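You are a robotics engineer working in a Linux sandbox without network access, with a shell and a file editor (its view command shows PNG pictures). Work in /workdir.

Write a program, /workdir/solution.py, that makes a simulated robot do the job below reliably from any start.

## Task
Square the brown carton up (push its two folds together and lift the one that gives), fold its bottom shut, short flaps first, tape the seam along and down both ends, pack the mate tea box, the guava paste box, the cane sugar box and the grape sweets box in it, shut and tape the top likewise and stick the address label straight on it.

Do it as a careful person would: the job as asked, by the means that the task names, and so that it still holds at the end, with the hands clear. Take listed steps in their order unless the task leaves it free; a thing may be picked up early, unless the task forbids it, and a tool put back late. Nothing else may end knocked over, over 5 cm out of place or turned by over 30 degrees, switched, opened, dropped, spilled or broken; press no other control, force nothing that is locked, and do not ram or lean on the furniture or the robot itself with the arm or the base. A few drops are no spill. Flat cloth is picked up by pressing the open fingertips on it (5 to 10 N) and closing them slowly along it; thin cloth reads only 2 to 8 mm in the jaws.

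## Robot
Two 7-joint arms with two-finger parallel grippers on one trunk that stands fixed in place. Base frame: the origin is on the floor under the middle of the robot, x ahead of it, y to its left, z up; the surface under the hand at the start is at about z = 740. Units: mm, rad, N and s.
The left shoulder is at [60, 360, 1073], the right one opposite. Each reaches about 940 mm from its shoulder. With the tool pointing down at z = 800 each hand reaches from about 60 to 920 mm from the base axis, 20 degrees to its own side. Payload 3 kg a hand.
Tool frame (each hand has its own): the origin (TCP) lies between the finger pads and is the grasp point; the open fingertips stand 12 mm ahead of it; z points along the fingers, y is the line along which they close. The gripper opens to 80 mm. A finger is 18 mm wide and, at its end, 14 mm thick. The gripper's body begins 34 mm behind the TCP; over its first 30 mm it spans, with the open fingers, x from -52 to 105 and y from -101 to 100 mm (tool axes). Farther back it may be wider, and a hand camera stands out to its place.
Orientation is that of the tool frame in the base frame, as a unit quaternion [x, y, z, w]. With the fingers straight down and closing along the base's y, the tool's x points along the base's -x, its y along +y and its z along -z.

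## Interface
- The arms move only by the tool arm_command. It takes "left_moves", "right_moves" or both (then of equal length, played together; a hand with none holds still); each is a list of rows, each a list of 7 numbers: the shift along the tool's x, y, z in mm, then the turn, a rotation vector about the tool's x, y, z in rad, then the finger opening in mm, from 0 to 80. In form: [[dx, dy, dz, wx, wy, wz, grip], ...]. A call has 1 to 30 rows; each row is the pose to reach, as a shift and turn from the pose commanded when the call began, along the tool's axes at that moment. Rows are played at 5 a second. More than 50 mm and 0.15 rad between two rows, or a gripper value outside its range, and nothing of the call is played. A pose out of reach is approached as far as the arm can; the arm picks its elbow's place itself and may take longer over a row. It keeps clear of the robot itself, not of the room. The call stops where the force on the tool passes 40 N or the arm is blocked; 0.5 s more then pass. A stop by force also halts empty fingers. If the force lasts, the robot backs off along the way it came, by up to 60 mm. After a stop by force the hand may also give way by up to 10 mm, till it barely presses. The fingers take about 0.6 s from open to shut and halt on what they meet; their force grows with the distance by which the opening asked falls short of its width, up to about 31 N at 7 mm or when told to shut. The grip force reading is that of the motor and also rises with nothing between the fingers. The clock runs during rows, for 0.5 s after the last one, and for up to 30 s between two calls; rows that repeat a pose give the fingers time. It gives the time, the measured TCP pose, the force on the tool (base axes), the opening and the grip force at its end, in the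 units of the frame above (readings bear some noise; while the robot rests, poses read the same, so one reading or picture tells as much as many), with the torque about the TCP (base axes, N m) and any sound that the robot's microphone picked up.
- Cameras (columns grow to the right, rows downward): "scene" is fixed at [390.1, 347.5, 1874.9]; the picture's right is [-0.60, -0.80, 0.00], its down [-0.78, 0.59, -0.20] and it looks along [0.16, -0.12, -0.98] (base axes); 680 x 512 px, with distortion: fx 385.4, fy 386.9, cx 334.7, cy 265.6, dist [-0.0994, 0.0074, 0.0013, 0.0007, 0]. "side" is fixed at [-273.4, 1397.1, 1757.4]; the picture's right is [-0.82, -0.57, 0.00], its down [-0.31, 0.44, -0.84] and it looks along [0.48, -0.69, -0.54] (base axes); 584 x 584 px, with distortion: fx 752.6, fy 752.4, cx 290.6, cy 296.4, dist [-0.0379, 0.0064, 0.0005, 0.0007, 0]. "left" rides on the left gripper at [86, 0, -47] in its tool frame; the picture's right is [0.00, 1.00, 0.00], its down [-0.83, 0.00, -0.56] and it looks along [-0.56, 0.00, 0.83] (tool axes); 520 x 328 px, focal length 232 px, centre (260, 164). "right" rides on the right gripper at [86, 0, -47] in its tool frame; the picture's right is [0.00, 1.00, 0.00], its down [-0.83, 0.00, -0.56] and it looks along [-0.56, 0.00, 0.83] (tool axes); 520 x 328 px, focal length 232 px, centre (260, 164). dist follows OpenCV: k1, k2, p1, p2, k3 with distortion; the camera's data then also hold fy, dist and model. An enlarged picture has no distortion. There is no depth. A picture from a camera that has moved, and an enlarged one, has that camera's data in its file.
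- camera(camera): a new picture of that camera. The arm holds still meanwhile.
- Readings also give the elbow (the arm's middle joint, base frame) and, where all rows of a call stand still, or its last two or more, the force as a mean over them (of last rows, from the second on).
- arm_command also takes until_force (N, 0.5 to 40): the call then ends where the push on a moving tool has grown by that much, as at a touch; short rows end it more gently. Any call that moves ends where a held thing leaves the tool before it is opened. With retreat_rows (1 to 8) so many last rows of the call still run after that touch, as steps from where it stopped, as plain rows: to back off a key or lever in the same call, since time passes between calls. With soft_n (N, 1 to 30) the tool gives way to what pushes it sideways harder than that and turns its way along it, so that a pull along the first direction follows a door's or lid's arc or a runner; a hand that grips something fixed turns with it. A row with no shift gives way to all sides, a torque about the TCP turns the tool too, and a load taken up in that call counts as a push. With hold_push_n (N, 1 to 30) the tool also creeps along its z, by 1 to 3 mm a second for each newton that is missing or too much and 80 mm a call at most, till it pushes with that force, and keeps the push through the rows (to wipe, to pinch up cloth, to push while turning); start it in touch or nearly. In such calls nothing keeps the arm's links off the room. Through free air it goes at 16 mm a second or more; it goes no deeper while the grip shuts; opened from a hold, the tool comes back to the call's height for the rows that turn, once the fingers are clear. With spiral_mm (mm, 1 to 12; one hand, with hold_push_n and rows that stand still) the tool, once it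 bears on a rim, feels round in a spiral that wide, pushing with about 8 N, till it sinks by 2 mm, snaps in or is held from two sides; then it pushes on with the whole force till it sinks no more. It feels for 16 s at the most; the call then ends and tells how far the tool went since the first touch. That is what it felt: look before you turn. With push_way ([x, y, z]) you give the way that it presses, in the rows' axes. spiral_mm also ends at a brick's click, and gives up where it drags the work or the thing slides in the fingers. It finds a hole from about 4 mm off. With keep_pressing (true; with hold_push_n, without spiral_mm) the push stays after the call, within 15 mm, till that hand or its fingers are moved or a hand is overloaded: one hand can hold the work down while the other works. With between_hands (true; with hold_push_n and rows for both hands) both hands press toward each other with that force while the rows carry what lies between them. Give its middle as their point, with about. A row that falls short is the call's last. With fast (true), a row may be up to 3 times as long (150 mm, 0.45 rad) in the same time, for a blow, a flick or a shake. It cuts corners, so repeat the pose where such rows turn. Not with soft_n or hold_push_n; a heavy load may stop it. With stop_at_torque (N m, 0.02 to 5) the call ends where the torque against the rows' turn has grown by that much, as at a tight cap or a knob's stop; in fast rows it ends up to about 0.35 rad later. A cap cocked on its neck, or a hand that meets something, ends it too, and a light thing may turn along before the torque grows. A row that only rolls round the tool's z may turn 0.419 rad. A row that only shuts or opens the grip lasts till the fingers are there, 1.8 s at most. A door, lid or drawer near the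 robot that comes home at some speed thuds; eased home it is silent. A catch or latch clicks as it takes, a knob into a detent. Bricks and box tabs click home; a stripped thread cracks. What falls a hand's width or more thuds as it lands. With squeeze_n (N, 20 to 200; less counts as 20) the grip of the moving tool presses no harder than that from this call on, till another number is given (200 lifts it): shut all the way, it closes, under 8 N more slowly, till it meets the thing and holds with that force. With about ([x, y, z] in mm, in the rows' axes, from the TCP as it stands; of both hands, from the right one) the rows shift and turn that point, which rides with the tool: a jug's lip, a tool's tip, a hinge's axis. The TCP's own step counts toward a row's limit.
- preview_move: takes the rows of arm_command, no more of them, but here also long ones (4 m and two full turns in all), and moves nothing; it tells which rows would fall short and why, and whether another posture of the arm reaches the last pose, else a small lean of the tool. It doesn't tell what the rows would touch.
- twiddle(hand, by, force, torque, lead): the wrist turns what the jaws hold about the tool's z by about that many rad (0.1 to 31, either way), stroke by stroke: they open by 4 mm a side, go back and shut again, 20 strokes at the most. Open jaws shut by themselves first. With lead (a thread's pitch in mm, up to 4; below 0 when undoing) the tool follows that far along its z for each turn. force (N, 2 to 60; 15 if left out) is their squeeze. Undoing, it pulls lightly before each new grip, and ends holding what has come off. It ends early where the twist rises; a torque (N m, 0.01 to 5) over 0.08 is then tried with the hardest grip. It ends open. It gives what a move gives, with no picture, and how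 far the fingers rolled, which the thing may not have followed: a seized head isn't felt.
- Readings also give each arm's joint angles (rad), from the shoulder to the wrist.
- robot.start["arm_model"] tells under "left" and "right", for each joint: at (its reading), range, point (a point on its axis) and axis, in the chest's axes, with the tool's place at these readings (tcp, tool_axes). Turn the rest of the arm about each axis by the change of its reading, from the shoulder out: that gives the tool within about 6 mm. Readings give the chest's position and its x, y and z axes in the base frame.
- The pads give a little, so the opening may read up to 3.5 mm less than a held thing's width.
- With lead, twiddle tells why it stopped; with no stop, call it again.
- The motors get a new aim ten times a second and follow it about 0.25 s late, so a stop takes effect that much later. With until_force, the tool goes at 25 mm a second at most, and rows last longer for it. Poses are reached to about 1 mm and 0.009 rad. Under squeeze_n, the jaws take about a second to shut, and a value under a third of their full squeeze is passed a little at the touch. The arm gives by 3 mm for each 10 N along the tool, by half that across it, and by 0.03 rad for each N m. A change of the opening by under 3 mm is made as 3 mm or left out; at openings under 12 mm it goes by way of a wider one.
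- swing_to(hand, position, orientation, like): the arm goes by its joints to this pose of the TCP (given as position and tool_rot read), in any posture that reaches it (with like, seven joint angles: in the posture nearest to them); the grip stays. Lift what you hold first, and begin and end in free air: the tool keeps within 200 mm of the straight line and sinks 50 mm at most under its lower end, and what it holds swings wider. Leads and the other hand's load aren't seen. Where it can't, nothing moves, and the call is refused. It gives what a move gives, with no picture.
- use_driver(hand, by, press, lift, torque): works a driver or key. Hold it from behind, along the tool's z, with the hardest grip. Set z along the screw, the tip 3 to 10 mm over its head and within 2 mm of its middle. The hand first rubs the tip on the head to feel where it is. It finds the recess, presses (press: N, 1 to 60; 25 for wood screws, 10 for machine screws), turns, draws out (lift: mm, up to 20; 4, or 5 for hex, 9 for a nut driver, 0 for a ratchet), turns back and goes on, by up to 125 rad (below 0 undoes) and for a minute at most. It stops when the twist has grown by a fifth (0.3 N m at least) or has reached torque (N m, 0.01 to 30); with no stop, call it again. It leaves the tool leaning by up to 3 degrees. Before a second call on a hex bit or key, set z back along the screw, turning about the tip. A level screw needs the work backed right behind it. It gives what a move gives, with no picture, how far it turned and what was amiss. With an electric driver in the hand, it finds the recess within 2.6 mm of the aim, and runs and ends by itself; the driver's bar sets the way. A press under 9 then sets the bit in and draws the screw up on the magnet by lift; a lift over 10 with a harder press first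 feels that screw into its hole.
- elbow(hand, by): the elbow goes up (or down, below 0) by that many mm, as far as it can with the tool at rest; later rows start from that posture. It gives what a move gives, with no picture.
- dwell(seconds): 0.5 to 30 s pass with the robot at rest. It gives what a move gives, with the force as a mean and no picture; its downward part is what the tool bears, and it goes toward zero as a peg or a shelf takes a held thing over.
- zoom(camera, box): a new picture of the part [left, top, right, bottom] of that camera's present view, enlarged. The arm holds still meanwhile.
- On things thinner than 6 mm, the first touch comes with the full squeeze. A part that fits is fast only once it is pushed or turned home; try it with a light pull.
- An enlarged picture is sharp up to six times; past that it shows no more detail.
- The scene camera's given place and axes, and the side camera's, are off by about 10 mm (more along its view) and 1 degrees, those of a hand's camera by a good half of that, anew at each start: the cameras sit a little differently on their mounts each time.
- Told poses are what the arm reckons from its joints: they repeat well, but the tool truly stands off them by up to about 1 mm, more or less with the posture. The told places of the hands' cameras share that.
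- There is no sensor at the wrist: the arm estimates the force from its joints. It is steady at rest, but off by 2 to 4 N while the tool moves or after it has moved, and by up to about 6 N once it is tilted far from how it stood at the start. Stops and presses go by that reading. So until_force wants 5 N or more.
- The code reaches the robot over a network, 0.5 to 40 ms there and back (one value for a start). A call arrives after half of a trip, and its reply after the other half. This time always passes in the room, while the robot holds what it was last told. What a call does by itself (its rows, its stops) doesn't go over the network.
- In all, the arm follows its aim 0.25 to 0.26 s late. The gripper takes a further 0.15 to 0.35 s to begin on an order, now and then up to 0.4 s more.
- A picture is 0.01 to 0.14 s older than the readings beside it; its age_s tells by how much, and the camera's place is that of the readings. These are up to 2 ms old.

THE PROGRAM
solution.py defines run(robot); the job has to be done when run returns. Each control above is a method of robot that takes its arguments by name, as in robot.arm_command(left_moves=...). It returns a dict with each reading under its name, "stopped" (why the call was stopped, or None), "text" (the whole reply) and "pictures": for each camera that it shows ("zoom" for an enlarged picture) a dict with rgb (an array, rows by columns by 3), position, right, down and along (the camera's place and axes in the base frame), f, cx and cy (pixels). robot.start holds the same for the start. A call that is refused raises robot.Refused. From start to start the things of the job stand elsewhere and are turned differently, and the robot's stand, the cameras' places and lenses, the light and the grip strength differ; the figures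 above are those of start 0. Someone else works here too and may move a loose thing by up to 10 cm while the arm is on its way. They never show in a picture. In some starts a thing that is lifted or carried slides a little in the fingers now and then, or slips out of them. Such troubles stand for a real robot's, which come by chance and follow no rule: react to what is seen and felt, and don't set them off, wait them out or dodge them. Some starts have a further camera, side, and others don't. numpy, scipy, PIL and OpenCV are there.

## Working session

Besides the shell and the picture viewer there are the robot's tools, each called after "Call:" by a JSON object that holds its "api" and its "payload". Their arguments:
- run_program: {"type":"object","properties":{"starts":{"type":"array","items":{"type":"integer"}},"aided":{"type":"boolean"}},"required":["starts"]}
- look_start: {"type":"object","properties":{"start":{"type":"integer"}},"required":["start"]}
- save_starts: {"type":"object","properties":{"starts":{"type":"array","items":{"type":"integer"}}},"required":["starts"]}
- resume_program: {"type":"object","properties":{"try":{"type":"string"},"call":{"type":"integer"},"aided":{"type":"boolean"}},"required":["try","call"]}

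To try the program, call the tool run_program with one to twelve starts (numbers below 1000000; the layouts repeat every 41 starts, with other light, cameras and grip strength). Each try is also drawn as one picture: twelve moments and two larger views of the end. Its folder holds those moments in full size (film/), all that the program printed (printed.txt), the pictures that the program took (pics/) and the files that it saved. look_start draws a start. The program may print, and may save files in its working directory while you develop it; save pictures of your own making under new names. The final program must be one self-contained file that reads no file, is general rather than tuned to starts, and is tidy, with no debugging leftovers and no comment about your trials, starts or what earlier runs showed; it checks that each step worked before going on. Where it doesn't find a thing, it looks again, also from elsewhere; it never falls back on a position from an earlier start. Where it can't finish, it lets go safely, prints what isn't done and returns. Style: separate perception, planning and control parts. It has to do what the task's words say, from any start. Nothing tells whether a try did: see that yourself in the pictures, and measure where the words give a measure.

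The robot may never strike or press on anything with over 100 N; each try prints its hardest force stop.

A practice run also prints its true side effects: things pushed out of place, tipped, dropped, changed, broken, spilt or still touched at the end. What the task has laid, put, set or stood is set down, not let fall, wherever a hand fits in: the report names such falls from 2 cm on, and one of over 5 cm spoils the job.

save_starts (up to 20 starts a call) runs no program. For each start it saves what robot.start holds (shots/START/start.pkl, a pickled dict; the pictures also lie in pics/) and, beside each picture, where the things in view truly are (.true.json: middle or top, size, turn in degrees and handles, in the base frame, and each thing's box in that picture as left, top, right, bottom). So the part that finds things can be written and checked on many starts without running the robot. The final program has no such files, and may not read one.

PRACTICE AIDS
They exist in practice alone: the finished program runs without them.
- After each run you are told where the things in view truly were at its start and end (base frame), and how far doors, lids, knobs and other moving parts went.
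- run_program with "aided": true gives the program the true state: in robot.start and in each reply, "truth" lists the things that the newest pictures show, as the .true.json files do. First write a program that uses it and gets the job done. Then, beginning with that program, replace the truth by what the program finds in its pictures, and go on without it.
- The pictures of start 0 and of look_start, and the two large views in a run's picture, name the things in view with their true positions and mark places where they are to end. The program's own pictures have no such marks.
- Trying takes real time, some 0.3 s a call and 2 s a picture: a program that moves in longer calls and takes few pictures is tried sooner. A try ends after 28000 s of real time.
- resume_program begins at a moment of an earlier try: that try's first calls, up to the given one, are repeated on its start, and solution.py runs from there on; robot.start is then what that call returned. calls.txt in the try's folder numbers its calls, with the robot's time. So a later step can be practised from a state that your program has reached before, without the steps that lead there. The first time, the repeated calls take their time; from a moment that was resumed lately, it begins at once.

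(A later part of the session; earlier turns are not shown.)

```bash
cd /workdir; cat src/00_head.py src/30_perception.py src/32_finders.py
```

```text
"""Square a flat carton, tape its bottom, pack four boxes, tape its top and label it.

The file has five parts: geometry and shapes, perception, planning, control and the job.
Lengths are in mm, angles in degrees unless they are joint angles, forces in N.
A pose or frame is a 4 x 4 matrix in the robot's base frame.
"""
import itertools
import re
from contextlib import contextmanager, suppress
from dataclasses import dataclass, field, replace
from functools import partial

import cv2
import numpy as np
from scipy.optimize import least_squares
from scipy.spatial.transform import Rotation

HANDS = ('left', 'right')
SIDE = {'left': 1, 'right': -1}
TABLE = 740.0


class Setback(Exception):
    """A step did not have the effect that it should have."""


# ======================================================================== perception

# Colours as log(red / green), log(blue / green) under white light.
COLOURS = {
    'table': (-0.21, 0.19), 'brown': (0.21, -0.28), 'red': (1.0, -0.1),
    'green': (-0.5, -0.65), 'yellow': (0.23, -1.0), 'purple': (0.39, 0.49),
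}
# In the carton's dim inside, colours are faint; there they are told by how they differ from the board.
DIM_COLOURS = {
    'white': (-0.16, 0.26), 'brown': (0, 0), 'red': (0.42, 0.15),
    'green': (-0.25, -0.03), 'yellow': (0.03, -0.5), 'purple': (0.15, 0.65),
}
AREA = vec((280, 1120), (-800, 820))     # the x and y limits of all that is looked at


def lookup(image, uv, outside=0.0):
    """Interpolated values of an image at pixel positions of any shape."""
    flat = uv.reshape(-1, 2).astype(np.float32)
    padded = np.resize(flat, (-(-len(flat) // 512), 512, 2))
    values = cv2.remap(image, padded, None, cv2.INTER_LINEAR, borderValue=(outside,) * 3)
    return values.reshape(-1, *image.shape[2:])[:len(flat)].reshape(uv.shape[:-1] + image.shape[2:])


def plane_points(z, cell, area=AREA):
    xs, ys = (np.arange(low, high, cell) for low, high in area)
    return np.stack(np.broadcast_arrays(xs[:, None], ys[None], z), -1)


@dataclass
class Lens:
    """What is learnt about a hand's camera: the error of its mount and its colour cast."""
    error: np.ndarray = field(default_factory=lambda: np.zeros(6))
    cast: np.ndarray = field(default_factory=lambda: np.zeros(2))

    def correction(self):
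        return frame(cv2.Rodrigues(np.radians(self.error[3:]))[0], self.error[:3])


class View:
    """One picture of a hand's camera."""

    def __init__(self, picture, tool, opening, lens):
        self.lens = lens
        self.told = frame(np.c_[picture['right'], picture['down'], picture['along']], picture['position'])
        self.focal, self.centre = picture['f'], vec(picture['cx'], picture['cy']) - 0.5
        self.rgb = np.asarray(picture['rgb'], np.float32)
        logs = np.log(cv2.GaussianBlur(self.rgb, (0, 0), 0.8) + 6)
        self.chroma = logs[..., [0, 2]] - logs[..., [1]]
        self.brightness = logs[..., 1]
        self.tints = {}
        fingers = self.silhouette(placed(tool, finger_shape(opening)))
        self.clear = 1 - cv2.dilate(fingers, np.ones((31, 31), np.uint8)).astype(np.float32)

    @property
    def pose(self):
        return self.told @ self.lens.correction()

    def project(self, points):
        """Pixel positions; points behind the camera land far outside the picture."""
        local = carry(inverse(self.pose), points)
        uv = self.centre + self.focal * local[..., :2] / np.maximum(local[..., 2:], 1)
        return np.where(local[..., 2:] > 12, uv, -9999.0)

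    def sample(self, image, points):
        return lookup(image, self.project(points))

    def silhouette(self, shape, scale=1):
        mask = np.zeros(np.multiply(self.rgb.shape[:2], scale), np.uint8)
        for prism in shape:
            uv = self.project(edge_points(prism, 9)).reshape(-1, 2)
            uv = (uv[uv[:, 0] > -9999] + 0.5) * scale - 0.5
            if len(uv) > 2:
                cv2.fillConvexPoly(mask, cv2.convexHull(np.round(uv * 8).astype(np.int32)), 1, shift=3)
        return mask

    def tint(self, colour):
        """How well each pixel matches a colour, from 0 to 1."""
        if colour not in self.tints:
            chroma = self.chroma - self.lens.cast
            if colour == 'other':
                match = 1 - self.tint('table')
            elif colour == 'white':
                level = np.median(self.brightness[self.tint('table') > 0.5]) if self.tint('table').max() > 0.5 else 4.5
                match = np.clip((self.brightness - level) / 0.3 - 0.7, 0, 1) * (np.hypot(*chroma.T).T < 0.15)
            else:
                full = np.linalg.norm(COLOURS[colour])
                hue = unit(COLOURS[colour])
                strength, off = chroma @ hue, np.abs(chroma @ vec(-hue[1], hue[0]))
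                match = (np.clip((strength - min(0.35 * full, 0.2)) / 0.09, 0, 1)
                         * np.clip((0.06 + 0.3 * strength - off) / 0.07, 0, 1))
                if colour == 'brown':
                    match *= np.clip((0.75 - strength) / 0.1, 0, 1)
            self.tints[colour] = match.astype(np.float32)
        return self.tints[colour]

    def adapt(self, points):
        """Tell colours anew, as they look in the dim inside of the carton that these points fill."""
        logs = np.log(cv2.GaussianBlur(self.rgb, (0, 0), 1.5) + 3)
        chroma = logs[..., [0, 2]] - logs[..., [1]]
        chroma -= np.median(self.sample(chroma, points), axis=0)
        nearest = np.argmin([np.linalg.norm(chroma - colour, axis=-1) for colour in DIM_COLOURS.values()], axis=0)
        for index, colour in enumerate(DIM_COLOURS):
            self.tints[colour] = np.float32(nearest == index)
            self.tints[colour + ' and white'] = np.maximum(self.tints[colour], self.tints['white'])


def learn_colour_cast(views):
    """The table fills most of the views, and its colour is known."""
    chroma = np.concatenate([view.chroma[::4, ::4].reshape(-1, 2) for view in views])
    table = np.array(COLOURS['table'])
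    for _ in range(5):
        table = np.median(chroma[np.linalg.norm(chroma - table, axis=1) < 0.17], axis=0)
    views[0].lens.cast = table - COLOURS['table']


def learn_mounts(views, lenses):
    """Find the errors of the cameras' mounts: the rays to one point must meet, from whatever pose."""
    cell = 1.25
    points = plane_points(TABLE, cell)
    sift, matcher = cv2.SIFT_create(1200, contrastThreshold=0.02), cv2.BFMatcher()
    found = []
    for view in views:
        uv = view.project(points)
        near = np.linalg.norm(points - view.pose[:3, 3], axis=-1) < 750
        mask = cv2.erode(((lookup(view.clear, uv) > 0.99) & near).astype(np.uint8), np.ones((15, 15), np.uint8))
        keys, marks = sift.detectAndCompute(lookup(view.rgb.mean(-1), uv).astype(np.uint8), mask)
        if len(keys) > 10:
            spots = (np.array([key.pt[::-1] for key in keys]) - 0.25) * cell + AREA[:, 0]
            rays = carry(inverse(view.pose), np.c_[spots, np.full(len(keys), TABLE)])
            found.append((view, rays / np.linalg.norm(rays, axis=1)[:, None], marks))
    pairs = []
    for (a, rays_a, marks_a), (b, rays_b, marks_b) in itertools.combinations(found, 2):
        good = [m for m, n in matcher.knnMatch(marks_a, marks_b, k=2) if m.distance < 0.75 * n.distance]
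        if good:
            pairs.append((a, b, rays_a[[m.queryIdx for m in good]], rays_b[[m.trainIdx for m in good]]))

    def misses(errors):
        for lens, error in zip(lenses, errors.reshape(-1, 6)):
            lens.error = error
        poses = {view: view.pose for view in views}
        out = []
        for a, b, rays_a, rays_b in pairs:
            base = unit(poses[b][:3, 3] - poses[a][:3, 3])
            plane_a, plane_b = np.cross(base, rays_a @ poses[a][:3, :3].T), np.cross(base, rays_b @ poses[b][:3, :3].T)
            out.append(np.cross(plane_a, plane_b) @ base / np.sqrt(np.sum(plane_a ** 2 + plane_b ** 2, 1)) * a.focal)
        return np.concatenate(out + [errors / np.tile([12, 12, 12, 1.5, 1.5, 1.5], len(lenses))])

    errors = np.zeros(6 * len(lenses))
    for scale in (4, 1, 0.4) if pairs else ():
        errors = least_squares(misses, errors, loss='cauchy', f_scale=scale, max_nfev=25).x
    return int(np.sum(np.abs(misses(errors)) < 1))


def overhead(views, colour, z, cell, area=AREA):
    """For the cells of a level plane: the summed match of a colour, and how many views see the cell."""
    points = plane_points(z, cell, area)
    match, seen = np.zeros((2, *points.shape[:2]), np.float32)
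    for view in views:
        uv = view.project(points)
        clear = lookup(view.clear, uv)
        match += lookup(view.tint(colour), uv) * clear
        seen += clear
    return match, seen


def search(views, colour, z, shape, yaws, area=AREA, cell=4.0):
    """Where, and turned how, a shape's top best covers a colour: x, y, yaw and a score up to 1."""
    match, seen = overhead(views, colour, z, cell, area)
    evidence = match / np.maximum(seen, 1)
    radius = int(np.linalg.norm(outline(shape)[:, :2], axis=1).max() / cell) + 6
    best = (0, 0, 0, -1)
    for yaw in yaws:
        inside = np.zeros((2 * radius + 1,) * 2, np.uint8)
        for prism in placed(planar(0, 0, yaw), shape):
            cv2.fillConvexPoly(inside, np.round((prism[1, :, 1::-1] / cell + radius) * 8).astype(np.int32), 1, shift=3)
        rim = cv2.dilate(inside, np.ones((9, 9), np.uint8)) - inside
        score = cv2.filter2D(evidence, -1, inside / inside.sum() - 0.7 * rim / rim.sum(), borderType=cv2.BORDER_CONSTANT)
        at = np.unravel_index(score.argmax(), score.shape)
        if score[at] > best[3]:
            best = (*(area[:, 0] + cell * np.array(at)), yaw, score[at])
    return vec(*best)


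def contour(view, shape, points):
    """Which of a shape's edge points lie on its silhouette, with their outward normals."""
    uv = view.project(points)
    along = np.gradient(uv, axis=1)
    length = np.linalg.norm(along, axis=-1)
    normal = along[..., ::-1] * (1, -1) / np.maximum(length, 1e-6)[..., None]
    mask = view.silhouette(shape, 3).astype(np.float32)
    ahead, behind = (lookup(mask, (uv + d * normal + 0.5) * 3 - 0.5) for d in (0.8, -0.8))
    normal *= np.sign(behind - ahead)[..., None]
    chosen = (np.abs(behind - ahead) > 0.9) & (length > 0.7) & (length < 200)
    chosen &= np.minimum(*(lookup(view.clear, uv + d * normal) for d in (3, -3))) > 0.99
    chosen[:, [0, -1]] = False
    return chosen, uv[chosen], normal[chosen], np.minimum(length[chosen], 12)


def edge_offsets(view, colour, uv, normal, reach):
    """Along each normal: how far off the border of the colour lies, and whether there is one."""
    steps = np.arange(-reach - 3, reach + 3.25, 0.5)
    line = uv[:, None] + normal[:, None] * steps[:, None]
    rgb, match = lookup(view.rgb, line), lookup(view.tint(colour), line)
    contrast = np.linalg.norm(rgb[:, 8:-4] - rgb[:, 4:-8], axis=-1)
    border = np.clip(np.maximum(match[:, :-12], match[:, 2:-10]) - np.maximum(match[:, 12:], match[:, 11:-1]), 0, 1)
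    border *= lookup(view.clear, line[:, 12:]) * lookup(view.clear, line[:, :-12])
    offsets = steps[6:-6]
    peak = np.argmax(np.minimum(contrast, 60) * border / (1 + (offsets / reach) ** 2) + contrast * border / 50, axis=1)
    rows = np.arange(len(uv))
    window = np.abs(offsets - offsets[peak, None]) <= 1.5
    strongest = np.max(contrast * window, axis=1, keepdims=True)
    weight = window * np.maximum(contrast - 0.6 * strongest, 0) + 1e-9 * window
    return weight @ offsets / weight.sum(1), (border[rows, peak] > 0.4) & (contrast[rows, peak] > 6)


@dataclass
class Fit:
    values: np.ndarray
    support: float      # share of the visible silhouette along which the picture has an edge
    length: float       # of that part of the silhouette, in pixels


def fit(views, colour, shape_of, start, slack, reaches=(14, 10, 6, 4, 3, 2)):
    """Adjust a shape's parameters until its silhouette lies on the border of a colour in all views."""
    def points_of(values):
        return np.concatenate([edge_points(prism, 14) for prism in shape_of(values)])

    start, slack = np.array(start, float), np.array(slack, float)
    values, agreed, visible = start.copy(), 0.0, 0.0
    for reach in reaches:
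        shape, points = shape_of(values), points_of(values)
        nudged = [points_of(values + 0.2 * step) for step in np.eye(len(values))]
        slopes, offsets, weights, visible = [np.zeros((0, len(values)))], [[]], [[]], 0.0
        for view in views:
            chosen, uv, normal, length = contour(view, shape, points)
            if len(uv):
                offset, found = edge_offsets(view, colour, uv, normal, reach)
                slope = [np.sum((view.project(other[chosen]) - uv) * normal, 1) / 0.2 for other in nudged]
                slopes.append(np.transpose(slope)[found])
                offsets.append(offset[found])
                weights.append(length[found])
                visible += length.sum()
        slopes, offsets, weights = map(np.concatenate, (slopes, offsets, weights))
        step = np.zeros(len(values))
        for scale in np.geomspace(reach, 0.2 * reach + 0.1, 5):
            trust = weights / 4 / (1 + ((offsets - slopes @ step) / scale) ** 2) ** 2
            step = np.linalg.solve(slopes.T * trust @ slopes + np.diag(slack ** -2),
                                   slopes.T * trust @ offsets + (start - values) / slack ** 2)
        values += step
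        agreed = weights[np.abs(offsets - slopes @ step) < 1.2].sum()
    return Fit(values, agreed / max(visible, 1), agreed)


def locate(views, colour, shape, z, guess, reaches=(8, 6, 4, 3, 2)):
    """Fit a shape that lies level at a known height; returns its pose and the fit."""
    found = fit(views, colour, lambda v: placed(planar(*v, z), shape), guess[:3], (10, 10, 6), reaches)
    return planar(*found.values, z), found


def around(pose, radius):
    return pose[:2, 3, None] + vec(-radius, radius)


def place_of(pose):
    return vec(*pose[:2, 3], yaw_of(pose))


def find_box(views, name):
    """The pose of a box that lies on its large face, or None."""
    colour, size = BOXES[name]
    guess = search(views, colour, TABLE + size[2], [block(size)], range(0, 180, 6))
    pose, found = locate(views, 'other', [block(size)], TABLE + size[2] / 2, guess)
    return pose if guess[3] > 0.25 and found.support > 0.45 else None


def inside_points(carton):
    return carry(carton.ground, grid(range(-70, 71, 3), range(-105, 106, 3), [TABLE + 70]))


def shows_inside(views, name, carton):
    """Whether a box's colour is to be seen in the carton."""
    return share_of(views, BOXES[name][0], inside_points(carton)) > 0.05


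def find_box_inside(views, name, carton, stack):
    """The pose, in the carton's frame, of a box that lies flat on the stack or on the floor beside it; or None."""
    colour, size = BOXES[name]
    for floor in (stack, CARTON_FLOOR):
        guess = search(views, colour, floor + size[2], [block(size)], range(0, 180, 6), around(carton.frame, 120))
        pose, found = locate(views, colour + ' and white', [block(size)], floor + size[2] / 2, guess, (14, 10, 6, 4, 3))
        pose = inverse(carton.ground) @ pose
        if abs(pose[1, 3]) < 45:
            break
    return pose if found.support > 0.4 else None


def find_gun(views):
    z = TABLE + GUN_HEIGHT / 2
    guess = search(views, 'red', z + 22, gun_red_shape(), range(0, 360, 5))
    pose, found = locate(views, 'red', gun_red_shape(), z, guess)
    return pose if guess[3] > 0.4 and found.support > 0.6 else None


def find_gun_seat(view, tool):
    """The tool's pose on the gun, from where it took hold: the gun may have sagged, or slid till its tail shows."""
    def handle(values):
        return placed(tool @ frame(turn(Y, values[0]), (0, *values[1:])) @ inverse(GUN_GRIP), gun_red_shape()[:1])

    along = np.arange(-4, 70, 2)
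    red = view.sample(view.tint('red'), carry(tool, grid(along, [0], [-12]))) > 0.5
    if not red[-8:].any():
        return frame(origin=(GUN_GRIP[0, 3] - GUN_TAIL - along[red].max(initial=4), 0, 0))
    found = fit([view], 'red', handle, (0, 0, 0), (5, 2, 3), (24, 14, 8, 5, 3))
    return frame(turn(Y, -found.values[0] if found.support > 0.3 else 0))


def is_taped(views, carton):
    """Whether the tape, which is redder than the board, runs along the seam and down both ends."""
    def redder(views, ys, zs):
        def redness(xs):
            return np.median([view.sample(view.chroma[..., 0], carry(carton.ground, grid(xs, ys, zs))) for view in views])
        return bool(views) and min(redness([-12, -8]), redness([8, 12])) > redness([-52, -46, 46, 52]) + 0.06

    seam = [redder(views, range(y, y + 40, 5), [carton.crease + 2]) for y in range(-100, 100, 40)]
    ends = [redder([view for view in views if end * (inverse(carton.ground) @ view.pose)[1, 3] > 180],
                     [end * HALF_LONG], carton.crease - np.arange(12, 36, 3)) for end in (1, -1)]
    return all(seam + ends)


def find_label_on(views, carton):
    """The pose of a label on the carton's top, or None."""
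    z, shape = carton.crease + 2, [block(LABEL)]
    guess = search(views, 'white', z, shape, range(0, 180, 6), around(carton.frame, 140))
    pose, found = locate(views, 'white', shape, z, guess)
    on_top = np.all(np.abs((inverse(carton.ground) @ pose)[:2, 3]) < (HALF_SHORT, HALF_LONG))
    return pose if on_top and guess[3] > 0.3 and found.support > 0.4 else None


def find_label(views):
    """The label on its feeder, which hands it out toward the worker."""
    z, shape = TABLE + LABEL_HEIGHT, [block(LABEL)]
    guess = search(views, 'white', z, shape, range(0, 180, 6))
    pose, found = locate(views, 'white', shape, z, guess)
    if guess[3] < 0.45 or found.support < 0.6:
        return None
    return pose if pose[0, 0] > 0 else pose @ planar(0, 0, 180)


def share_of(views, colour, points):
    """The share of all sightings of some points that show a colour."""
    clear = [view.sample(view.clear, points) for view in views]
    match = sum(np.sum(view.sample(view.tint(colour), points) * seen) for view, seen in zip(views, clear))
    return match / max(np.sum(clear), 1)


def fit_carton(views, guess, reaches=(14, 10, 6, 4, 3, 2)):
    """Adjust a carton's place, skew and flaps to the views; returns it and the fit."""
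    flat = guess.skew == FLAT

    def carton_of(values):
        if flat:
            return guess.moved(*values)
        carton = replace(guess.moved(*values[:3]), skew=guess.skew + values[3], flaps=tuple(guess.flaps + values[4:]))
        if not guess.standing:
            carton.frame[2, 3] = TABLE + SHORT / 2 * cos(carton.skew) + BOARD
        return carton

    slack = (15, 15, 8) if flat else (15, 15, 8, 0.2 if guess.other_flaps == SHUT else 5, 6, 6, 6, 6)
    found = fit(views, 'brown', lambda values: carton_of(values).shape(), np.zeros(len(slack)), slack, reaches)
    return carton_of(found.values), found


def searched_carton(views, guess):
    """A carton moved to where its footprint best covers the brown in the views."""
    points = carry(inverse(guess.ground), outline(guess.shape(), 2))
    points = points[points[:, 2] < TABLE + 15]
    footprint = span(*zip(points.min(0), points.max(0)))
    x, y, yaw, _ = search(views, 'brown', TABLE + 5, [footprint], yaw_of(guess.ground) + np.arange(-88, 89, 4))
    return guess.moved(*(vec(x, y, yaw) - place_of(guess.ground)))


def find_carton(views, *guesses):
    """The carton in one of the states that are expected, where it is expected or anywhere else; or None."""
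    fits = []
    for guess in itertools.chain(guesses, (searched_carton(views, guess) for guess in guesses)):
        fits.append(fit_carton(views, guess))
        if fits[-1][1].support > 0.7:
            break
    carton, found = max(fits, key=lambda pair: pair[1].support)
    return carton if found.support > 0.5 else None


def find_flat_carton(views):
    """The slots between the upper layer's flaps tell which way round the flat carton lies."""
    carton = find_carton(views, lying_carton(600, 0, 0, FLAT))
    if carton is None:
        return None

    def slot_darkness(candidate):
        strip = grid([*range(-128, -68, 4), *range(72, 132, 4)], np.arange(-7, 8) + (LONG - SHORT) / 2, [TABLE + 11])
        points = carry(candidate.ground, strip)
        strips = [view.sample(view.brightness, points).reshape(-1, 15) for view in views
                  if view.sample(view.clear, points).min() > 0.99]
        return sum(np.mean(np.median(strip, 1) - strip.min(1)) for strip in strips)

    return fit_carton(views, max(carton, carton.moved(0, 0, 180), key=slot_darkness), (4, 3, 2))[0]


def map_table(views, known, cell):
    """The table's top as a mask, and the height of whatever stands on it besides the known shapes.

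    An unknown thing is taken to rise away from the robot, up to a height in keeping with its width.
    """
    def mask_of(shape, margin):
        mask = np.zeros(blue.shape, np.uint8)
        for prism in shape:
            spots = np.round((prism[..., 1::-1].reshape(-1, 2) - AREA[::-1, 0]) / cell).astype(np.int32)
            cv2.fillConvexPoly(mask, cv2.convexHull(spots), 1)
        return cv2.dilate(mask, np.ones((2 * margin + 1,) * 2, np.uint8))

    match, seen = overhead(views, 'table', TABLE, cell)
    blue = cv2.morphologyEx((match > np.maximum(0.7, 0.2 * seen)).astype(np.uint8), cv2.MORPH_OPEN, np.ones((3, 3)))
    blue = cv2.morphologyEx(blue, cv2.MORPH_CLOSE, np.ones((3, 3)))
    _, parts, stats, _ = cv2.connectedComponentsWithStats(blue)
    large = (stats[parts, cv2.CC_STAT_AREA] > 300) & (blue > 0)
    top = cv2.fillConvexPoly(np.zeros_like(blue), cv2.convexHull(cv2.findNonZero(large.astype(np.uint8))), 1)
    unknown = cv2.morphologyEx(top & (1 - blue) & (1 - mask_of(known, 2)), cv2.MORPH_OPEN, np.ones((5, 5)))
    _, parts, stats, _ = cv2.connectedComponentsWithStats(unknown)
    depth = np.zeros(blue.shape)
    for row in range(1, len(depth)):
        depth[row] = (depth[row - 1] + cell) * unknown[row]
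    return top, np.minimum(1.45 * depth + 10, np.minimum(0.7 * cell * stats[parts, cv2.CC_STAT_WIDTH], 275)) * unknown
```

```bash
cd /workdir; cat src/60_job.py | sed -n 1,330p
```

```text
# ======================================================================== the job

def expect(condition, otherwise):
    if not condition:
        raise Setback(otherwise)


def together(stages):
    """Turn a list of poses for both hands into a path for each hand."""
    return {hand: [stage[hand] for stage in stages] for hand in stages[0]}


def both(opening):
    return dict.fromkeys(HANDS, opening)


@contextmanager
def on_setback(undo, *arguments):
    """Undo a piece of work that fails, before the failure is passed on."""
    try:
        yield
    except Setback:
        with suppress(Setback):
            undo(*arguments)
        raise


class Lookout:
    """Takes the hands' cameras to where they see things, and keeps what is known about them."""

    FINDERS = {**{name: partial(find_box, name=name) for name in BOXES}, 'gun': find_gun, 'label': find_label}

    def __init__(self, arms, mover, room):
        self.arms, self.mover, self.room = arms, mover, room
        self.lenses = {hand: Lens() for hand in HANDS}
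        self.carton = None
        self.views = []          # those in which the carton was last found
        self.doubts = {}

    def look(self, *hands):
        return [View(*self.arms.picture(hand), self.arms.width(hand), self.lenses[hand]) for hand in hands]

    def look_from(self, poses):
        self.mover.travel({hand: [pose] for hand, pose in poses.items()}, dict.fromkeys(poses, 80))
        return self.look(*poses)

    def seek(self, what, finder, place, hands=HANDS):
        """Look at a place until a finder finds its thing, from other sides if need be; returns it and the views."""
        views = []
        for dx, dy, dz in ((0, 0, 0), (60, -90, 30), (-60, 90, 60)):
            x, y = np.clip(place[0] + dx, 520, 720), np.clip(place[1] + dy, -420, 420)
            views += self.look_from({hand: watching(hand, x, y, self.mover.height + dz) for hand in hands})
            found = finder(views)
            if found is not None:
                return found, views
        raise Setback(f'the {what} is not to be seen')

    def survey(self):
        self.mover.rise(*HANDS)
        views = []
        for poses in zip(*map(survey_poses, HANDS)):
            self.arms.move(dict(zip(HANDS, poses)), 240, 41, both(80), settle=1)
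            views += self.look(*HANDS)
        for lens in self.lenses.values():
            learn_colour_cast([view for view in views if view.lens is lens])
        expect(learn_mounts(views, list(self.lenses.values())) > 60, 'the views share too little to check the cameras')
        self.carton = find_flat_carton(views) or self.seek('carton', find_flat_carton, (620, 0))[0]
        for name, finder in self.FINDERS.items():
            pose = finder(views)
            side = 1 if name in BOXES else -1
            self.room.things[name] = self.seek(name, finder, (640, 250 * side))[0] if pose is None else pose
        self.room.top, self.room.relief = map_table(views, self.room.shapes() + self.carton.shape(), Room.CELL)

    def see_carton(self, *guesses, hands=HANDS):
        """Find the carton in one of some states; by default in the one in which it was last seen."""
        guesses = guesses or (self.carton,)
        self.mover.height = max(Mover.CRUISE, *(outline(guess.shape(), 2)[:, 2].max() + 165 for guess in guesses))
        finder = lambda views: find_carton(views, *guesses)
        self.carton, self.views = self.seek('carton', finder, guesses[0].frame[:2, 3], hands)
        return self.carton

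    def see_thing(self, name, hand):
        """Find a loose thing; one that lies far from where it was is looked at again from there."""
        for _ in range(2):
            last = self.room.things[name]
            place = outline(placed(last, own_shape(name)), 2).mean(0)[:2] - (20, 90 * SIDE[hand])
            self.room.things[name], _ = self.seek(name, self.FINDERS[name], place, [hand])
            if apart(last, self.room.things[name])[0] < 50:
                break
        return self.room.things[name]

    def see_inside(self):
        x, y = self.carton.frame[:2, 3]
        view, _ = self.look_from({'left': peering_pose(self.carton, self.mover.height),
                                  'right': watching('right', x, y - 170, self.mover.height)})
        view.adapt(inside_points(self.carton))
        return [view]

    def confirm_carton(self, *hands, tolerance=7):
        carton, found = fit_carton(self.look(*hands), self.carton, (8, 5, 3))
        self._confirm('carton', self.carton.frame, carton.frame, found, tolerance)

    def confirm_thing(self, name, hand, colour, shape):
        expected = self.room.things[name]
        pose, found = locate(self.look(hand), colour, shape, expected[2, 3], place_of(expected), (20, 14, 8, 5, 3, 3))
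        self._confirm(name, expected, pose, found, 7)

    def _confirm(self, name, expected, seen, found, tolerance):
        """Object to a thing that a last close look misses, unless a second search has found it there again."""
        doubted = self.doubts.pop(name, None)
        if found.support > 0.4 and apart(seen, expected)[0] < tolerance:
            return
        if doubted is None or apart(doubted, expected)[0] > 4:
            self.doubts[name] = expected
            raise Setback(f'the {name} seems to have been moved')


class Job:
    """The steps of the job. Each can be tried again after a setback, and checks what it has done."""

    def __init__(self, robot):
        self.arms, self.room = Arms(robot), Room()
        self.mover = Mover(self.arms, self.room)
        self.eyes = Lookout(self.arms, self.mover, self.room)
        self.spot = None                 # where the carton stands for the work
        self.outcomes = []               # the states in which the present step may leave the carton
        self.gun_home = None             # while the gun is out: where it belongs
        self.gun_pitch = None            # and how steeply it was lifted
        self.box_home = None             # while a box is in the hand: its name and where it was grasped
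        self.lifted = set()              # the boxes that have been in the hand
        self.first_end = -1              # the end of the carton at which the first box lies
        self.stack = CARTON_FLOOR        # the height of what lies in the carton's middle
        self.label_side = None           # while the label is in the hand: the side of that hand's camera

    @property
    def carton(self):
        return self.eyes.carton

    def steps(self):
        def closing(end):
            return [(f'shutting the {end}', self.shut), (f'taping the {end}', self.tape),
                    ('putting the tape gun back', self.tidy_gun)]

        return [('finding the things', self.survey), ('squaring the carton', self.square),
                ('standing the carton on its top', self.stand_up), *closing('bottom'),
                ('laying the carton down', self.tip_over), ('standing the carton on its bottom', self.stand_up),
                ('opening the top', self.spread),
                *[(f'packing the {name}', partial(self.pack, name)) for name in BOXES],
                *closing('top'), ('sticking the label on', self.label)]

    def attempt(self, name, step):
        """Try a step till it works; returns whether it has."""
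        self.outcomes = []
        for tries in range(8):
            try:
                if tries:
                    self.take_stock()
                step()
                return True
            except Setback as setback:
                print(f'{name}: {setback}')
                self.stand_back()
        return False

    def stand_back(self):
        for hand in ['left'] if self.holds_gun() else HANDS:
            with suppress(Setback):
                self.arms.work({hand: raised(self.arms.aim[hand], 40)})
                self.mover.rise(hand)

    def empty_hands(self):
        self.put_gun_back()
        self.put_box_back()

    def take_stock(self):
        self.empty_hands()
        if self.carton is not None:
            self.eyes.see_carton(self.carton, *self.outcomes, hands=['left'] if self.label_side else HANDS)

    def survey(self):
        self.eyes.survey()
        self.spot = plan_spot(self.room)

    # ---- the carton

    def square(self):
        if self.carton.skew > -25:
            return
        plan = plan_squaring(self.eyes.see_carton(), self.room)
        if plan.clearance(self.room) < 0 and self.carton.skew == FLAT:
            self.drag(plan_drag(self.carton, self.room))
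            plan = plan_squaring(self.carton, self.room)
        self.mover.travel({hand: plan.path(hand) for hand in HANDS}, both(plan.OPENING))
        self.eyes.confirm_carton(*HANDS)
        self.outcomes = [plan.result(skew) for skew in (-10, -30, -50, -70)]
        with on_setback(self.mover.part):
            self.push_folds(plan)
        expect(self.eyes.see_carton(*self.outcomes, self.carton).skew > -25, 'the carton has not stayed open')

    def push_folds(self, plan):
        arms = self.arms
        arms.move(plan.hover(5), speed=60)
        arms.work(plan.hover(0), speed=6, settle=1)
        rest = arms.force(plan.leading) - arms.force(plan.trailing)

        def correction(wanted):
            line = unit(arms.aim[plan.leading][:3, 3] - arms.aim[plan.trailing][:3, 3])
            return 0.45 * (wanted - (arms.force(plan.leading) - arms.force(plan.trailing) - rest) @ line / 2)

        press = 0.0
        while self.carton.skew == FLAT and correction(31) > 0.7:
            press += min(correction(31), 5.5)
            expect(press < 24, 'the fingers have missed the folds')
            arms.work(plan.poses(*plan.beginning, press), speed=8, settle=1)
        for *stage, push in plan.stages:
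            press += np.clip(correction(push), -6, 2) if push else 0
            arms.work(plan.poses(*stage, press), settle=1)
        arms.wait(5)
        arms.work(together([plan.poses(*stage, press) for stage in plan.RETURN] + plan.leaving(press)))

    def drag(self, shift):
        """Slide the flat carton under the fingertips of one hand."""
        arms, hand = self.arms, 'left' if self.carton.frame[1, 3] > 0 else 'right'
        over = fingertips(pointing_down(90 * SIDE[hand]), (*self.carton.frame[:2, 3], TABLE + 16))
        self.mover.travel({hand: [raised(over, 40), shifted(over, shift)]}, {hand: 80})
        self.eyes.confirm_carton(hand)
        arms.move({hand: over})
        arms.work({hand: at_height(over, TABLE + TIP + 2 * BOARD - 3.5)}, speed=15, settle=1)
        arms.work({hand: shifted(arms.aim[hand], shift)})
        arms.work({hand: raised(arms.aim[hand], 30)})
        self.eyes.see_carton(self.carton.moved(*shift))

    def stands_at_spot(self):
        distance, angle = apart(self.carton.ground, planar(*self.spot))
        return self.carton.standing and distance < 30 and angle < 8

    def stand_up(self):
        if self.stands_at_spot():
            return
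        arms = self.arms
        plan = plan_stand_up(self.carton, self.spot, self.room, self.mover.models)
        hand, ready = plan.hand, backed(plan.grasp, 55)

        def let_go():
            arms.grip({hand: 30}, settle=2)
            arms.work({hand: backed(arms.aim[hand], 50)}, speed=80)

        self.mover.park(HANDS[hand == 'left'])
        self.mover.travel({hand: [ready, plan.grasp] + plan.path}, {hand: 50})
        self.eyes.confirm_carton(*HANDS, tolerance=12)
        self.outcomes = [plan.goal]
        with on_setback(let_go):
            arms.move({hand: plan.grasp}, speed=50, settle=1)
            arms.grip({hand: 0}, squeeze_n=200)
            with on_setback(lambda: arms.width(hand) > 1 and self.mover.retreat(hand, [plan.grasp] + plan.path)):
                arms.work({hand: plan.path[:-1]}, speed=90, spin=25)
                arms.work({hand: plan.path[-1]}, speed=25, settle=1)
        let_go()
        self.eyes.see_carton(*self.outcomes, self.carton)
        expect(self.stands_at_spot(), 'the carton is not standing in its place')

    def shut(self):
        self.fold_short_flaps()
        self.fold_long_flaps()

    def fold_short_flaps(self):
        arms, carton = self.arms, self.carton
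        first = min(*carton.flaps[2:], 0)
        folding = [short_flap_poses(carton, angle) for angle in (first, *range(15, 151, 15))]
        ready = short_flap_poses(carton, first, 25)
        self.mover.travel(together([ready] + folding[::3]), both(0))
        self.eyes.confirm_carton(*HANDS)
        self.outcomes = [replace(carton, skew=0.0, flaps=(*carton.flaps[:2], 88, 88))]
        arms.move(short_flap_poses(carton, first, 4), speed=60)
        arms.work(together(folding), speed=32)
        arms.wait(10)
        arms.work(together(folding[:5:-1] + [short_flap_poses(carton, 78, 25)]), speed=45)
        self.eyes.see_carton(*self.outcomes)

    def fold_long_flaps(self):
        arms, carton = self.arms, self.carton
        first = min(*carton.flaps[:2], 0) - 1
        angles = [first, *(angle for angle in (-40, -25, -10) if angle > first), 10, 20, 30, 50, 70, 88]
        folding = [long_flap_poses(carton, angle) for angle in angles]
        self.mover.travel(together([long_flap_poses(carton, first, 10)] + folding[::2]), both(80))
        self.eyes.confirm_carton(*HANDS)
        self.outcomes = [replace(carton, flaps=(angle, angle, 90, 90)) for angle in (first / 2, 0)]
        expect(not arms.move(together(folding), until_force=20, speed=35), 'the long flaps jam on the short ones')
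        arms.wait(4)
        arms.work(together([long_flap_poses(carton, 60, 4), long_flap_poses(carton, 30, 8)]), speed=60)
        self.eyes.see_carton(replace(carton, flaps=(50, 50, 90, 90)))

    def hold_carton(self, along, lean):
        """Press both long flaps down with the left hand."""
        poses = [holding_pose(self.carton, along, lean, height) for height in (62, 4, -3)]
        self.mover.travel({'left': poses}, {'left': HOLDING_OPENING})
        self.arms.work({'left': poses[1]})
        self.arms.work({'left': poses[2]}, speed=15, settle=1)

    def release_carton(self):
        self.arms.work({'left': raised(self.arms.aim['left'], 70)}, speed=60)
        self.mover.park('left')

    def tip_over(self):
        if not self.carton.standing:
            return
        arms, plan = self.arms, Tipping(self.carton)
        frames, start = plan.frames(), self.carton.frame
        path = [plan.hands(pose, -6) for pose in frames]
        leaving = [plan.hands(frames[-1], gap) for gap in (8, 40)]
        self.mover.travel(together([plan.hands(start, 50)] + path[::3] + leaving[1:]), both(plan.OPENING))
        self.eyes.confirm_carton(*HANDS)
        self.outcomes = [plan.goal]
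        with on_setback(self.mover.part):
            arms.move(plan.hands(start, 6), speed=80)
            arms.work(plan.hands(start, -6), speed=15, settle=1)
            arms.work(together(path[:-1]), speed=70, spin=25)
            arms.work(path[-1], speed=20, settle=1)
            arms.work(together(leaving), speed=50)
        expect(not self.eyes.see_carton(plan.goal, self.carton).standing, 'the carton is still upside down')

    def spread(self):
        arms, carton = self.arms, self.carton
        bending = [spreading_poses(carton, angle) for angle in (0, 20, 40, 60, 80, 92)]
        ready = spreading_poses(carton, 0, 10)
        above = {hand: raised(pose, 50) for hand, pose in ready.items()}
        self.mover.travel(together([above] + bending[::2]), both(80))
        self.eyes.confirm_carton(*HANDS)
        self.outcomes = [replace(carton, flaps=(angle, angle, 0, 0)) for angle in (-52, -26)]
        arms.move(ready, speed=50)
```

```bash
cd /workdir; cat src/60_job.py | sed -n 330,660p
```

```text
        arms.move(ready, speed=50)
        arms.work(together(bending))
        arms.wait(8)
        arms.work(together(bending[:1:-1] + [spreading_poses(carton, 30)]), speed=60)
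        expect(max(self.eyes.see_carton(*self.outcomes).flaps[:2]) < -35, 'the flaps do not stay open')

    # ---- the tape

    def tape(self):
        if is_taped(self.eyes.views, self.carton):
            return
        self.hold_carton(60, 25)
        self.eyes.see_carton(replace(self.carton, flaps=SHUT), hands=['right'])
        with on_setback(self.withdraw_gun):
            self.take_gun()
            self.lay_tape()
        self.put_gun_back()
        self.eyes.see_carton()
        expect(is_taped(self.eyes.views, self.carton), 'the tape does not run along the seam and down both ends')

    def tidy_gun(self):
        """See to it that the gun lies where it was first taken from."""
        def at_home():
            distance, angle = apart(self.eyes.see_thing('gun', 'right'), self.gun_home)
            return distance < 25 and angle < 12

        if self.gun_home is not None and not at_home():
            self.take_gun()
            self.put_gun_back()
            self.eyes.see_carton()
            expect(at_home(), 'the tape gun is not back in its place')
        self.gun_home = None

    def holds_gun(self):
        return self.gun_home is not None and self.arms.holds('right', GUN_HANDLE_WIDTH)

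    def gun_seat(self):
        return find_gun_seat(*self.eyes.look('right'), self.arms.pose('right'))

    def take_gun(self):
        arms, gun = self.arms, self.eyes.see_thing('gun', 'right')
        grasp = gun_grasp(gun, self.room, self.carton.shape())
        self.mover.travel({'right': [backed(grasp, 45), grasp] + lifting_path(gun)}, {'right': 50})
        self.eyes.confirm_thing('gun', 'right', 'red', gun_red_shape())
        expect(not arms.move({'right': grasp}, settle=1, until_force=15), 'the fingers do not get round the handle')
        arms.grip({'right': 0}, squeeze_n=200)
        self.gun_home = gun if self.gun_home is None else self.gun_home
        self.gun_pitch = self.gun_angle('pitch', partial(lifting_path, gun))
        arms.work({'right': lifting_path(gun, self.gun_pitch)}, speed=50, spin=15, settle=1)
        expect(self.holds_gun(), 'the tape gun is not in the hand')

    def gun_angle(self, kind, path_for):
        """The most suitable angle of the gun for which there is room and reach."""
        angles = gun_angles(kind, self.arms.strength('right'))
        for angle in angles[:-1]:
            points = hand_points(path_for(angle)[1:], GUN_HANDLE_WIDTH)
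            if (min(self.room.clearance(points, ['gun']), points[:, 2].min() - TABLE) > 5
                    and self.arms.can_follow({'right': path_for(angle)})):
                return angle
        return angles[-1]

    def put_gun_back(self):
        """A gun that hangs by its tail can only be laid down from upright, which leaves it the other way round."""
        if not self.holds_gun():
            return
        arms, seat, gun, pitch = self.arms, self.gun_seat(), self.gun_home, self.gun_pitch
        if seat[0, 3] > 0:
            gun, pitch = gun @ planar(*2 * outline(gun_shape())[:, :2].mean(0), 180), 75
        grasp = gun_grasp(gun, self.room, self.carton.shape()) @ seat
        path = [pose @ seat for pose in lifting_path(gun, pitch, 5)[::-1]]
        self.mover.bring('right', 'gun', inverse(GUN_GRIP @ seat), [raised(path[0], 40)] + path + [grasp],
                         self.carton.shape())
        arms.work({'right': path}, speed=50, spin=15)
        arms.move({'right': raised(grasp, -1)}, speed=20, spin=10, until_force=12)
        arms.grip({'right': 50}, settle=2)
        self.room.things['gun'] = gun
        arms.work({'right': backed(arms.aim['right'], 50)}, speed=80)

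    def withdraw_gun(self):
        self.release_carton()
        if self.holds_gun():
            tool = self.arms.aim['right']
            outward = unit((carry(tool @ inverse(GUN_GRIP), GUN_ROLLER) - self.carton.frame[:3, 3]) * (0, 1, 1))
            self.arms.work({'right': [shifted(tool, 20 * outward), shifted(tool, 20 * outward + 60 * Z)]})

    def lay_tape(self):
        """One strip: up the right end, along the seam and down the left end."""
        arms, carton, end = self.arms, self.carton, HALF_LONG
        lift = 0.0

        def checked_seat():
            found = self.gun_seat()
            expect(max(apart(found, np.eye(4))) < 8, 'the tape gun has shifted in the fingers')
            return found

        def poses(*stations):
            return [raised(taping_pose(carton, *station), lift) @ seat for station in stations]

        def roll(*stations, speed=30):
            arms.work({'right': poses(*stations)}, speed=speed, spin=30, settle=1)

        def catches(slant, depth):
            arms.sounds.clear()
            roll((-end - 20, -45, slant), speed=50)
            checked_seat()
            roll((-end - 2 + depth, -45, slant), speed=15)
            roll((-end - 1 + depth, -35, slant), (-end + 1 + depth, -9, slant))
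            roll((-end - 13, -7, slant))
            return any('rip' in sound for sound in arms.sounds)

        self.mover.height = carton.crease + 275
        self.mover.bring('right', 'gun', inverse(GUN_GRIP), taping_course(carton), carton.shape())
        seat = checked_seat()
        slant = self.gun_angle('right end', lambda s: poses((-end - 20, -45, s), (-end, -45, s), (-end, -7, s)))
        expect(catches(slant, 0) or catches(slant, 5), 'the tape does not catch on the carton')
        roll((-end - 12, 11, slant / 2 + 9), (-end - 4, 17, 15), (-end + 8, 17, 5))
        free = arms.force('right')[2]
        roll((-end + 8, 8, 0), speed=15)
        lift = np.clip((arms.force('right')[2] - free - 16) / 3, -6, 8)
        roll((-end + 70, 8, 5))
        self.release_carton()
        roll((5, 8, -5), (55, 8, -10), (end - 9, 8, -20), speed=35)
        roll((end - 6, 11, -45), (end - 4, 14, -60), (end + 10, 14, -68), (end + 16, 6, -75))
        lift = 0.0
        slant = self.gun_angle('left end', lambda s: poses((end + 17, -14, s), (end + 18, -48, s)))
        roll((end + 17, -14, slant))
        self.hold_carton(0, 0)
        checked_seat()
        roll((end + 2, -14, slant), speed=15)
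        roll((end + 2, -48, slant))
        roll((end + 18, -48, slant + 3))
        self.release_carton()
        roll((end + 30, -30, -60), (end + 30, 60, -50), (0, 70, -20), speed=80)

    # ---- the boxes

    def pack(self, name):
        """The first box goes to one end of the carton, the others are stacked in its middle."""
        first = name == next(iter(BOXES))
        if not (name in self.lifted and shows_inside(self.eyes.see_inside(), name, self.carton)):
            self.put_in(name, self.take_box(name), first)
        for _ in range(3):
            self.eyes.see_carton()
            views = self.eyes.see_inside()
            expect(shows_inside(views, name, self.carton), f'the {name} is not in the carton')
            box = find_box_inside(views, name, self.carton, self.stack)
            if box is None or not self.rearrange(name, box, first):
                break
        del self.room.things[name]
        if not first and (box is None or abs(box[1, 3]) < 45):
            self.stack += BOXES[name][1][2]

    def roll_for(self, first):
        """A box on the carton's floor is put down by a hand that is rolled toward the first box's end, or from it."""
        return self.first_end * (25 if first else -7 if self.stack == CARTON_FLOOR else 0)

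    def way_to_box(self, name):
        return plan_box_pick(name, self.eyes.see_thing(name, 'left'), self.room, self.carton, self.mover.models['left'])

    def drag_box(self, name):
        path = plan_box_drag(name, self.room, self.carton, self.mover.models['left'])
        self.mover.travel({'left': path}, {'left': 0}, self.carton.shape())
        expect(not self.arms.move({'left': path[1]}, until_force=8), f'the {name} is not where it was seen')
        self.arms.work({'left': path[2]}, speed=10, settle=1)
        self.arms.work({'left': path[3:]})

    def take_box(self, name):
        arms, size = self.arms, BOXES[name][1]
        path = self.way_to_box(name)
        if path is None:
            self.drag_box(name)
            path = self.way_to_box(name)
            expect(path, f'there is no room to grasp the {name}')
        grasp = path[1]
        self.mover.travel({'left': path}, {'left': 80}, self.carton.shape())
        self.eyes.confirm_thing(name, 'left', 'other', [block(size)])
        expect(not arms.move({'left': grasp}, settle=1, until_force=15), f'the fingers do not get round the {name}')
        arms.grip_gently('left', size[1])
        with on_setback(arms.grip, {'left': 80}):
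            expect(arms.holds('left', size[1]), f'the fingers have missed the {name}')
        self.lifted.add(name)
        self.box_home = name, grasp
        arms.work({'left': raised(grasp, 45)}, speed=60)
        expect(arms.holds('left', size[1]), f'the {name} has not come up with the hand')
        return grasp

    def put_in(self, name, grasp, first):
        arms, size = self.arms, BOXES[name][1]
        in_hand = box_in_hand(self.room.things[name], grasp)
        path = packing_path(self.carton, name, in_hand, self.roll_for(first), self.stack)
        self.mover.bring('left', name, in_hand, path, self.carton.shape())
        with on_setback(self.mover.retreat, 'left', path):
            self.reach_down(path)
            top = carry(arms.pose('left') @ in_hand, corners(size))[:, 2].max()
            expect(top < self.carton.crease - 5, f'the {name} does not go down into the carton')
            expect(arms.holds('left', size[1]), f'the {name} has left the hand')
        arms.grip({'left': size[1] + 6})
        arms.work({'left': raised(arms.aim['left'], 40)})
        arms.resume_aim('left')
        if first:
            self.nudge(self.first_end)
        self.leave_carton()

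    def put_box_back(self):
        name, grasp = self.box_home or (None, None)
        if name and self.arms.holds('left', BOXES[name][1][1]):
            self.mover.travel({'left': [raised(grasp, 25)]})
            self.arms.move({'left': raised(grasp, -1)}, until_force=8)
            self.arms.grip({'left': 80})

    def reach_down(self, path):
        """Go down into the carton till something is touched; returns whether that was before the last stretch."""
        self.arms.move({'left': path[1]})
        self.arms.raise_elbow('left')       # which keeps the wrist off the short flap
        early = self.arms.move({'left': path[2:4]}, speed=25, spin=18, until_force=8)
        if not early:
            self.arms.move({'left': path[4]}, speed=10, until_force=6)
        return early

    def leave_carton(self):
        self.arms.work({'left': inside_pose(self.carton, 0, max(self.carton.crease, self.arms.aim['left'][2, 3]))})

    def nudge(self, end):
        """Slide a box on the carton's floor from beside the middle to the end."""
        arms, path = self.arms, nudging_path(self.carton, end)
        arms.work({'left': path[0]}, spin=25)
        arms.work({'left': path[1]}, opening={'left': 0}, settle=4)
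        if not arms.move({'left': path[2:]}, speed=15, spin=15, until_force=10):
            for opening in (25, 45, 60, 70, 40):
                arms.grip({'left': opening}, settle=0)

    def rearrange(self, name, box, first):
        """Slide a box, given in the carton's frame, to where the short flaps pass it; False if it can stay."""
        arms, size, y = self.arms, BOXES[name][1], box[1, 3]
        alone = self.stack == CARTON_FLOOR and (first or y * self.first_end < 0)
        if first and abs(y) > 28:
            self.first_end = int(np.sign(y))
        centred = np.abs(carry(box, corners(size))[:, 1]).max() < 39
        if abs(y) > (66 if alone else 45) or centred and not first:
            return False
        path = reaching_path(self.carton, np.clip(y, -20, 20), box[2, 3] + size[2] / 2 - 5)
        self.mover.travel({'left': path}, {'left': 72}, self.carton.shape())
        if alone and abs(y) > 28:
            arms.move({'left': path[1]})
            self.nudge(int(np.sign(y)))
        elif not self.reach_down(path):
            arms.work({'left': inside_pose(self.carton, self.roll_for(first), path[-1][2, 3])}, speed=15, spin=10)
            arms.grip({'left': size[1] + 2 + 8 * first})
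            arms.grip({'left': size[1] + 10}, settle=0)
            arms.work({'left': raised(arms.aim['left'], 40)})
            if first:
                self.nudge(self.first_end)
        self.leave_carton()
        return True

    # ---- the label

    def label(self):
        if find_label_on(self.eyes.views, self.carton) is None:
            if self.label_side is None:
                self.peel_label()
            self.lay_label()
        self.press_label()
        askew = abs(wrap(yaw_of(self.see_label()) - yaw_of(self.carton.ground), 90))
        if askew > 8:
            print(f'The label is stuck on {askew:.0f} degrees askew.')

    def see_label(self):
        self.eyes.see_carton()
        label = find_label_on(self.eyes.views, self.carton)
        expect(label is not None, 'the label is not on the carton')
        return label

    def peel_label(self):
        arms, label = self.arms, self.eyes.see_thing('label', 'right')
        side = max((1, -1), key=lambda side: self.mover.models['right'].best_track(
            peeling_path(label, side) + laying_path(self.carton, side), self.room)[0])
        path = peeling_path(label, side)
        self.mover.park('left')
        self.mover.travel({'right': path + laying_path(self.carton, side)}, {'right': LABEL_OPENING})
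        self.eyes.confirm_thing('label', 'right', 'white', [block(LABEL)])
        with on_setback(self.mover.retreat, 'right', path[:4]):
            arms.move({'right': path[1]})
            arms.work({'right': path[2:4]}, speed=25, settle=1)
        arms.grip({'right': 0}, settle=4)
        self.label_side = side
        arms.work({'right': path[4:]}, speed=35)

    def lay_label(self):
        arms, path = self.arms, laying_path(self.carton, self.label_side)
        self.mover.travel({'right': path})
        self.hold_carton(90, 38)
        with on_setback(self.mover.retreat, 'right', path[:3]):
            arms.move({'right': path[1:3]}, speed=100, settle=5)
        self.label_side = None
        with suppress(Setback):
            arms.work({'right': path[3:]}, speed=25, settle=1)
        arms.grip({'right': 20})
        arms.work({'right': shifted(arms.aim['right'], self.carton.ground[:3, :3] @ (0, -45, 0))}, speed=25)
        arms.work({'right': raised(arms.aim['right'], 50)}, speed=60)
        self.release_carton()

    def press_label(self):
        label = self.see_label()
        presses = [fingertips(turn(Z, yaw_of(self.carton.ground)) @ pointing_down(-90), point)
                   for point in carry(label, grid((-38, 0, 38), [0], [0]))]
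        self.mover.park('left')
        self.mover.travel({'right': [raised(presses[0], 30)]}, {'right': 20})
        for press in presses:
            self.arms.work({'right': [raised(press, 15), raised(press, -3), raised(press, 15)]}, speed=25)


def run(robot):
    job = Job(robot)
    steps = job.steps()
    for index, (name, step) in enumerate(steps):
        if not job.attempt(name, step):
            with suppress(Setback):
                job.empty_hands()
                job.stand_back()
            print('Not done:', ', '.join(name for name, _ in steps[index:]))
            return
    with suppress(Setback):
        job.mover.park(*HANDS)
    print('Done.')
```

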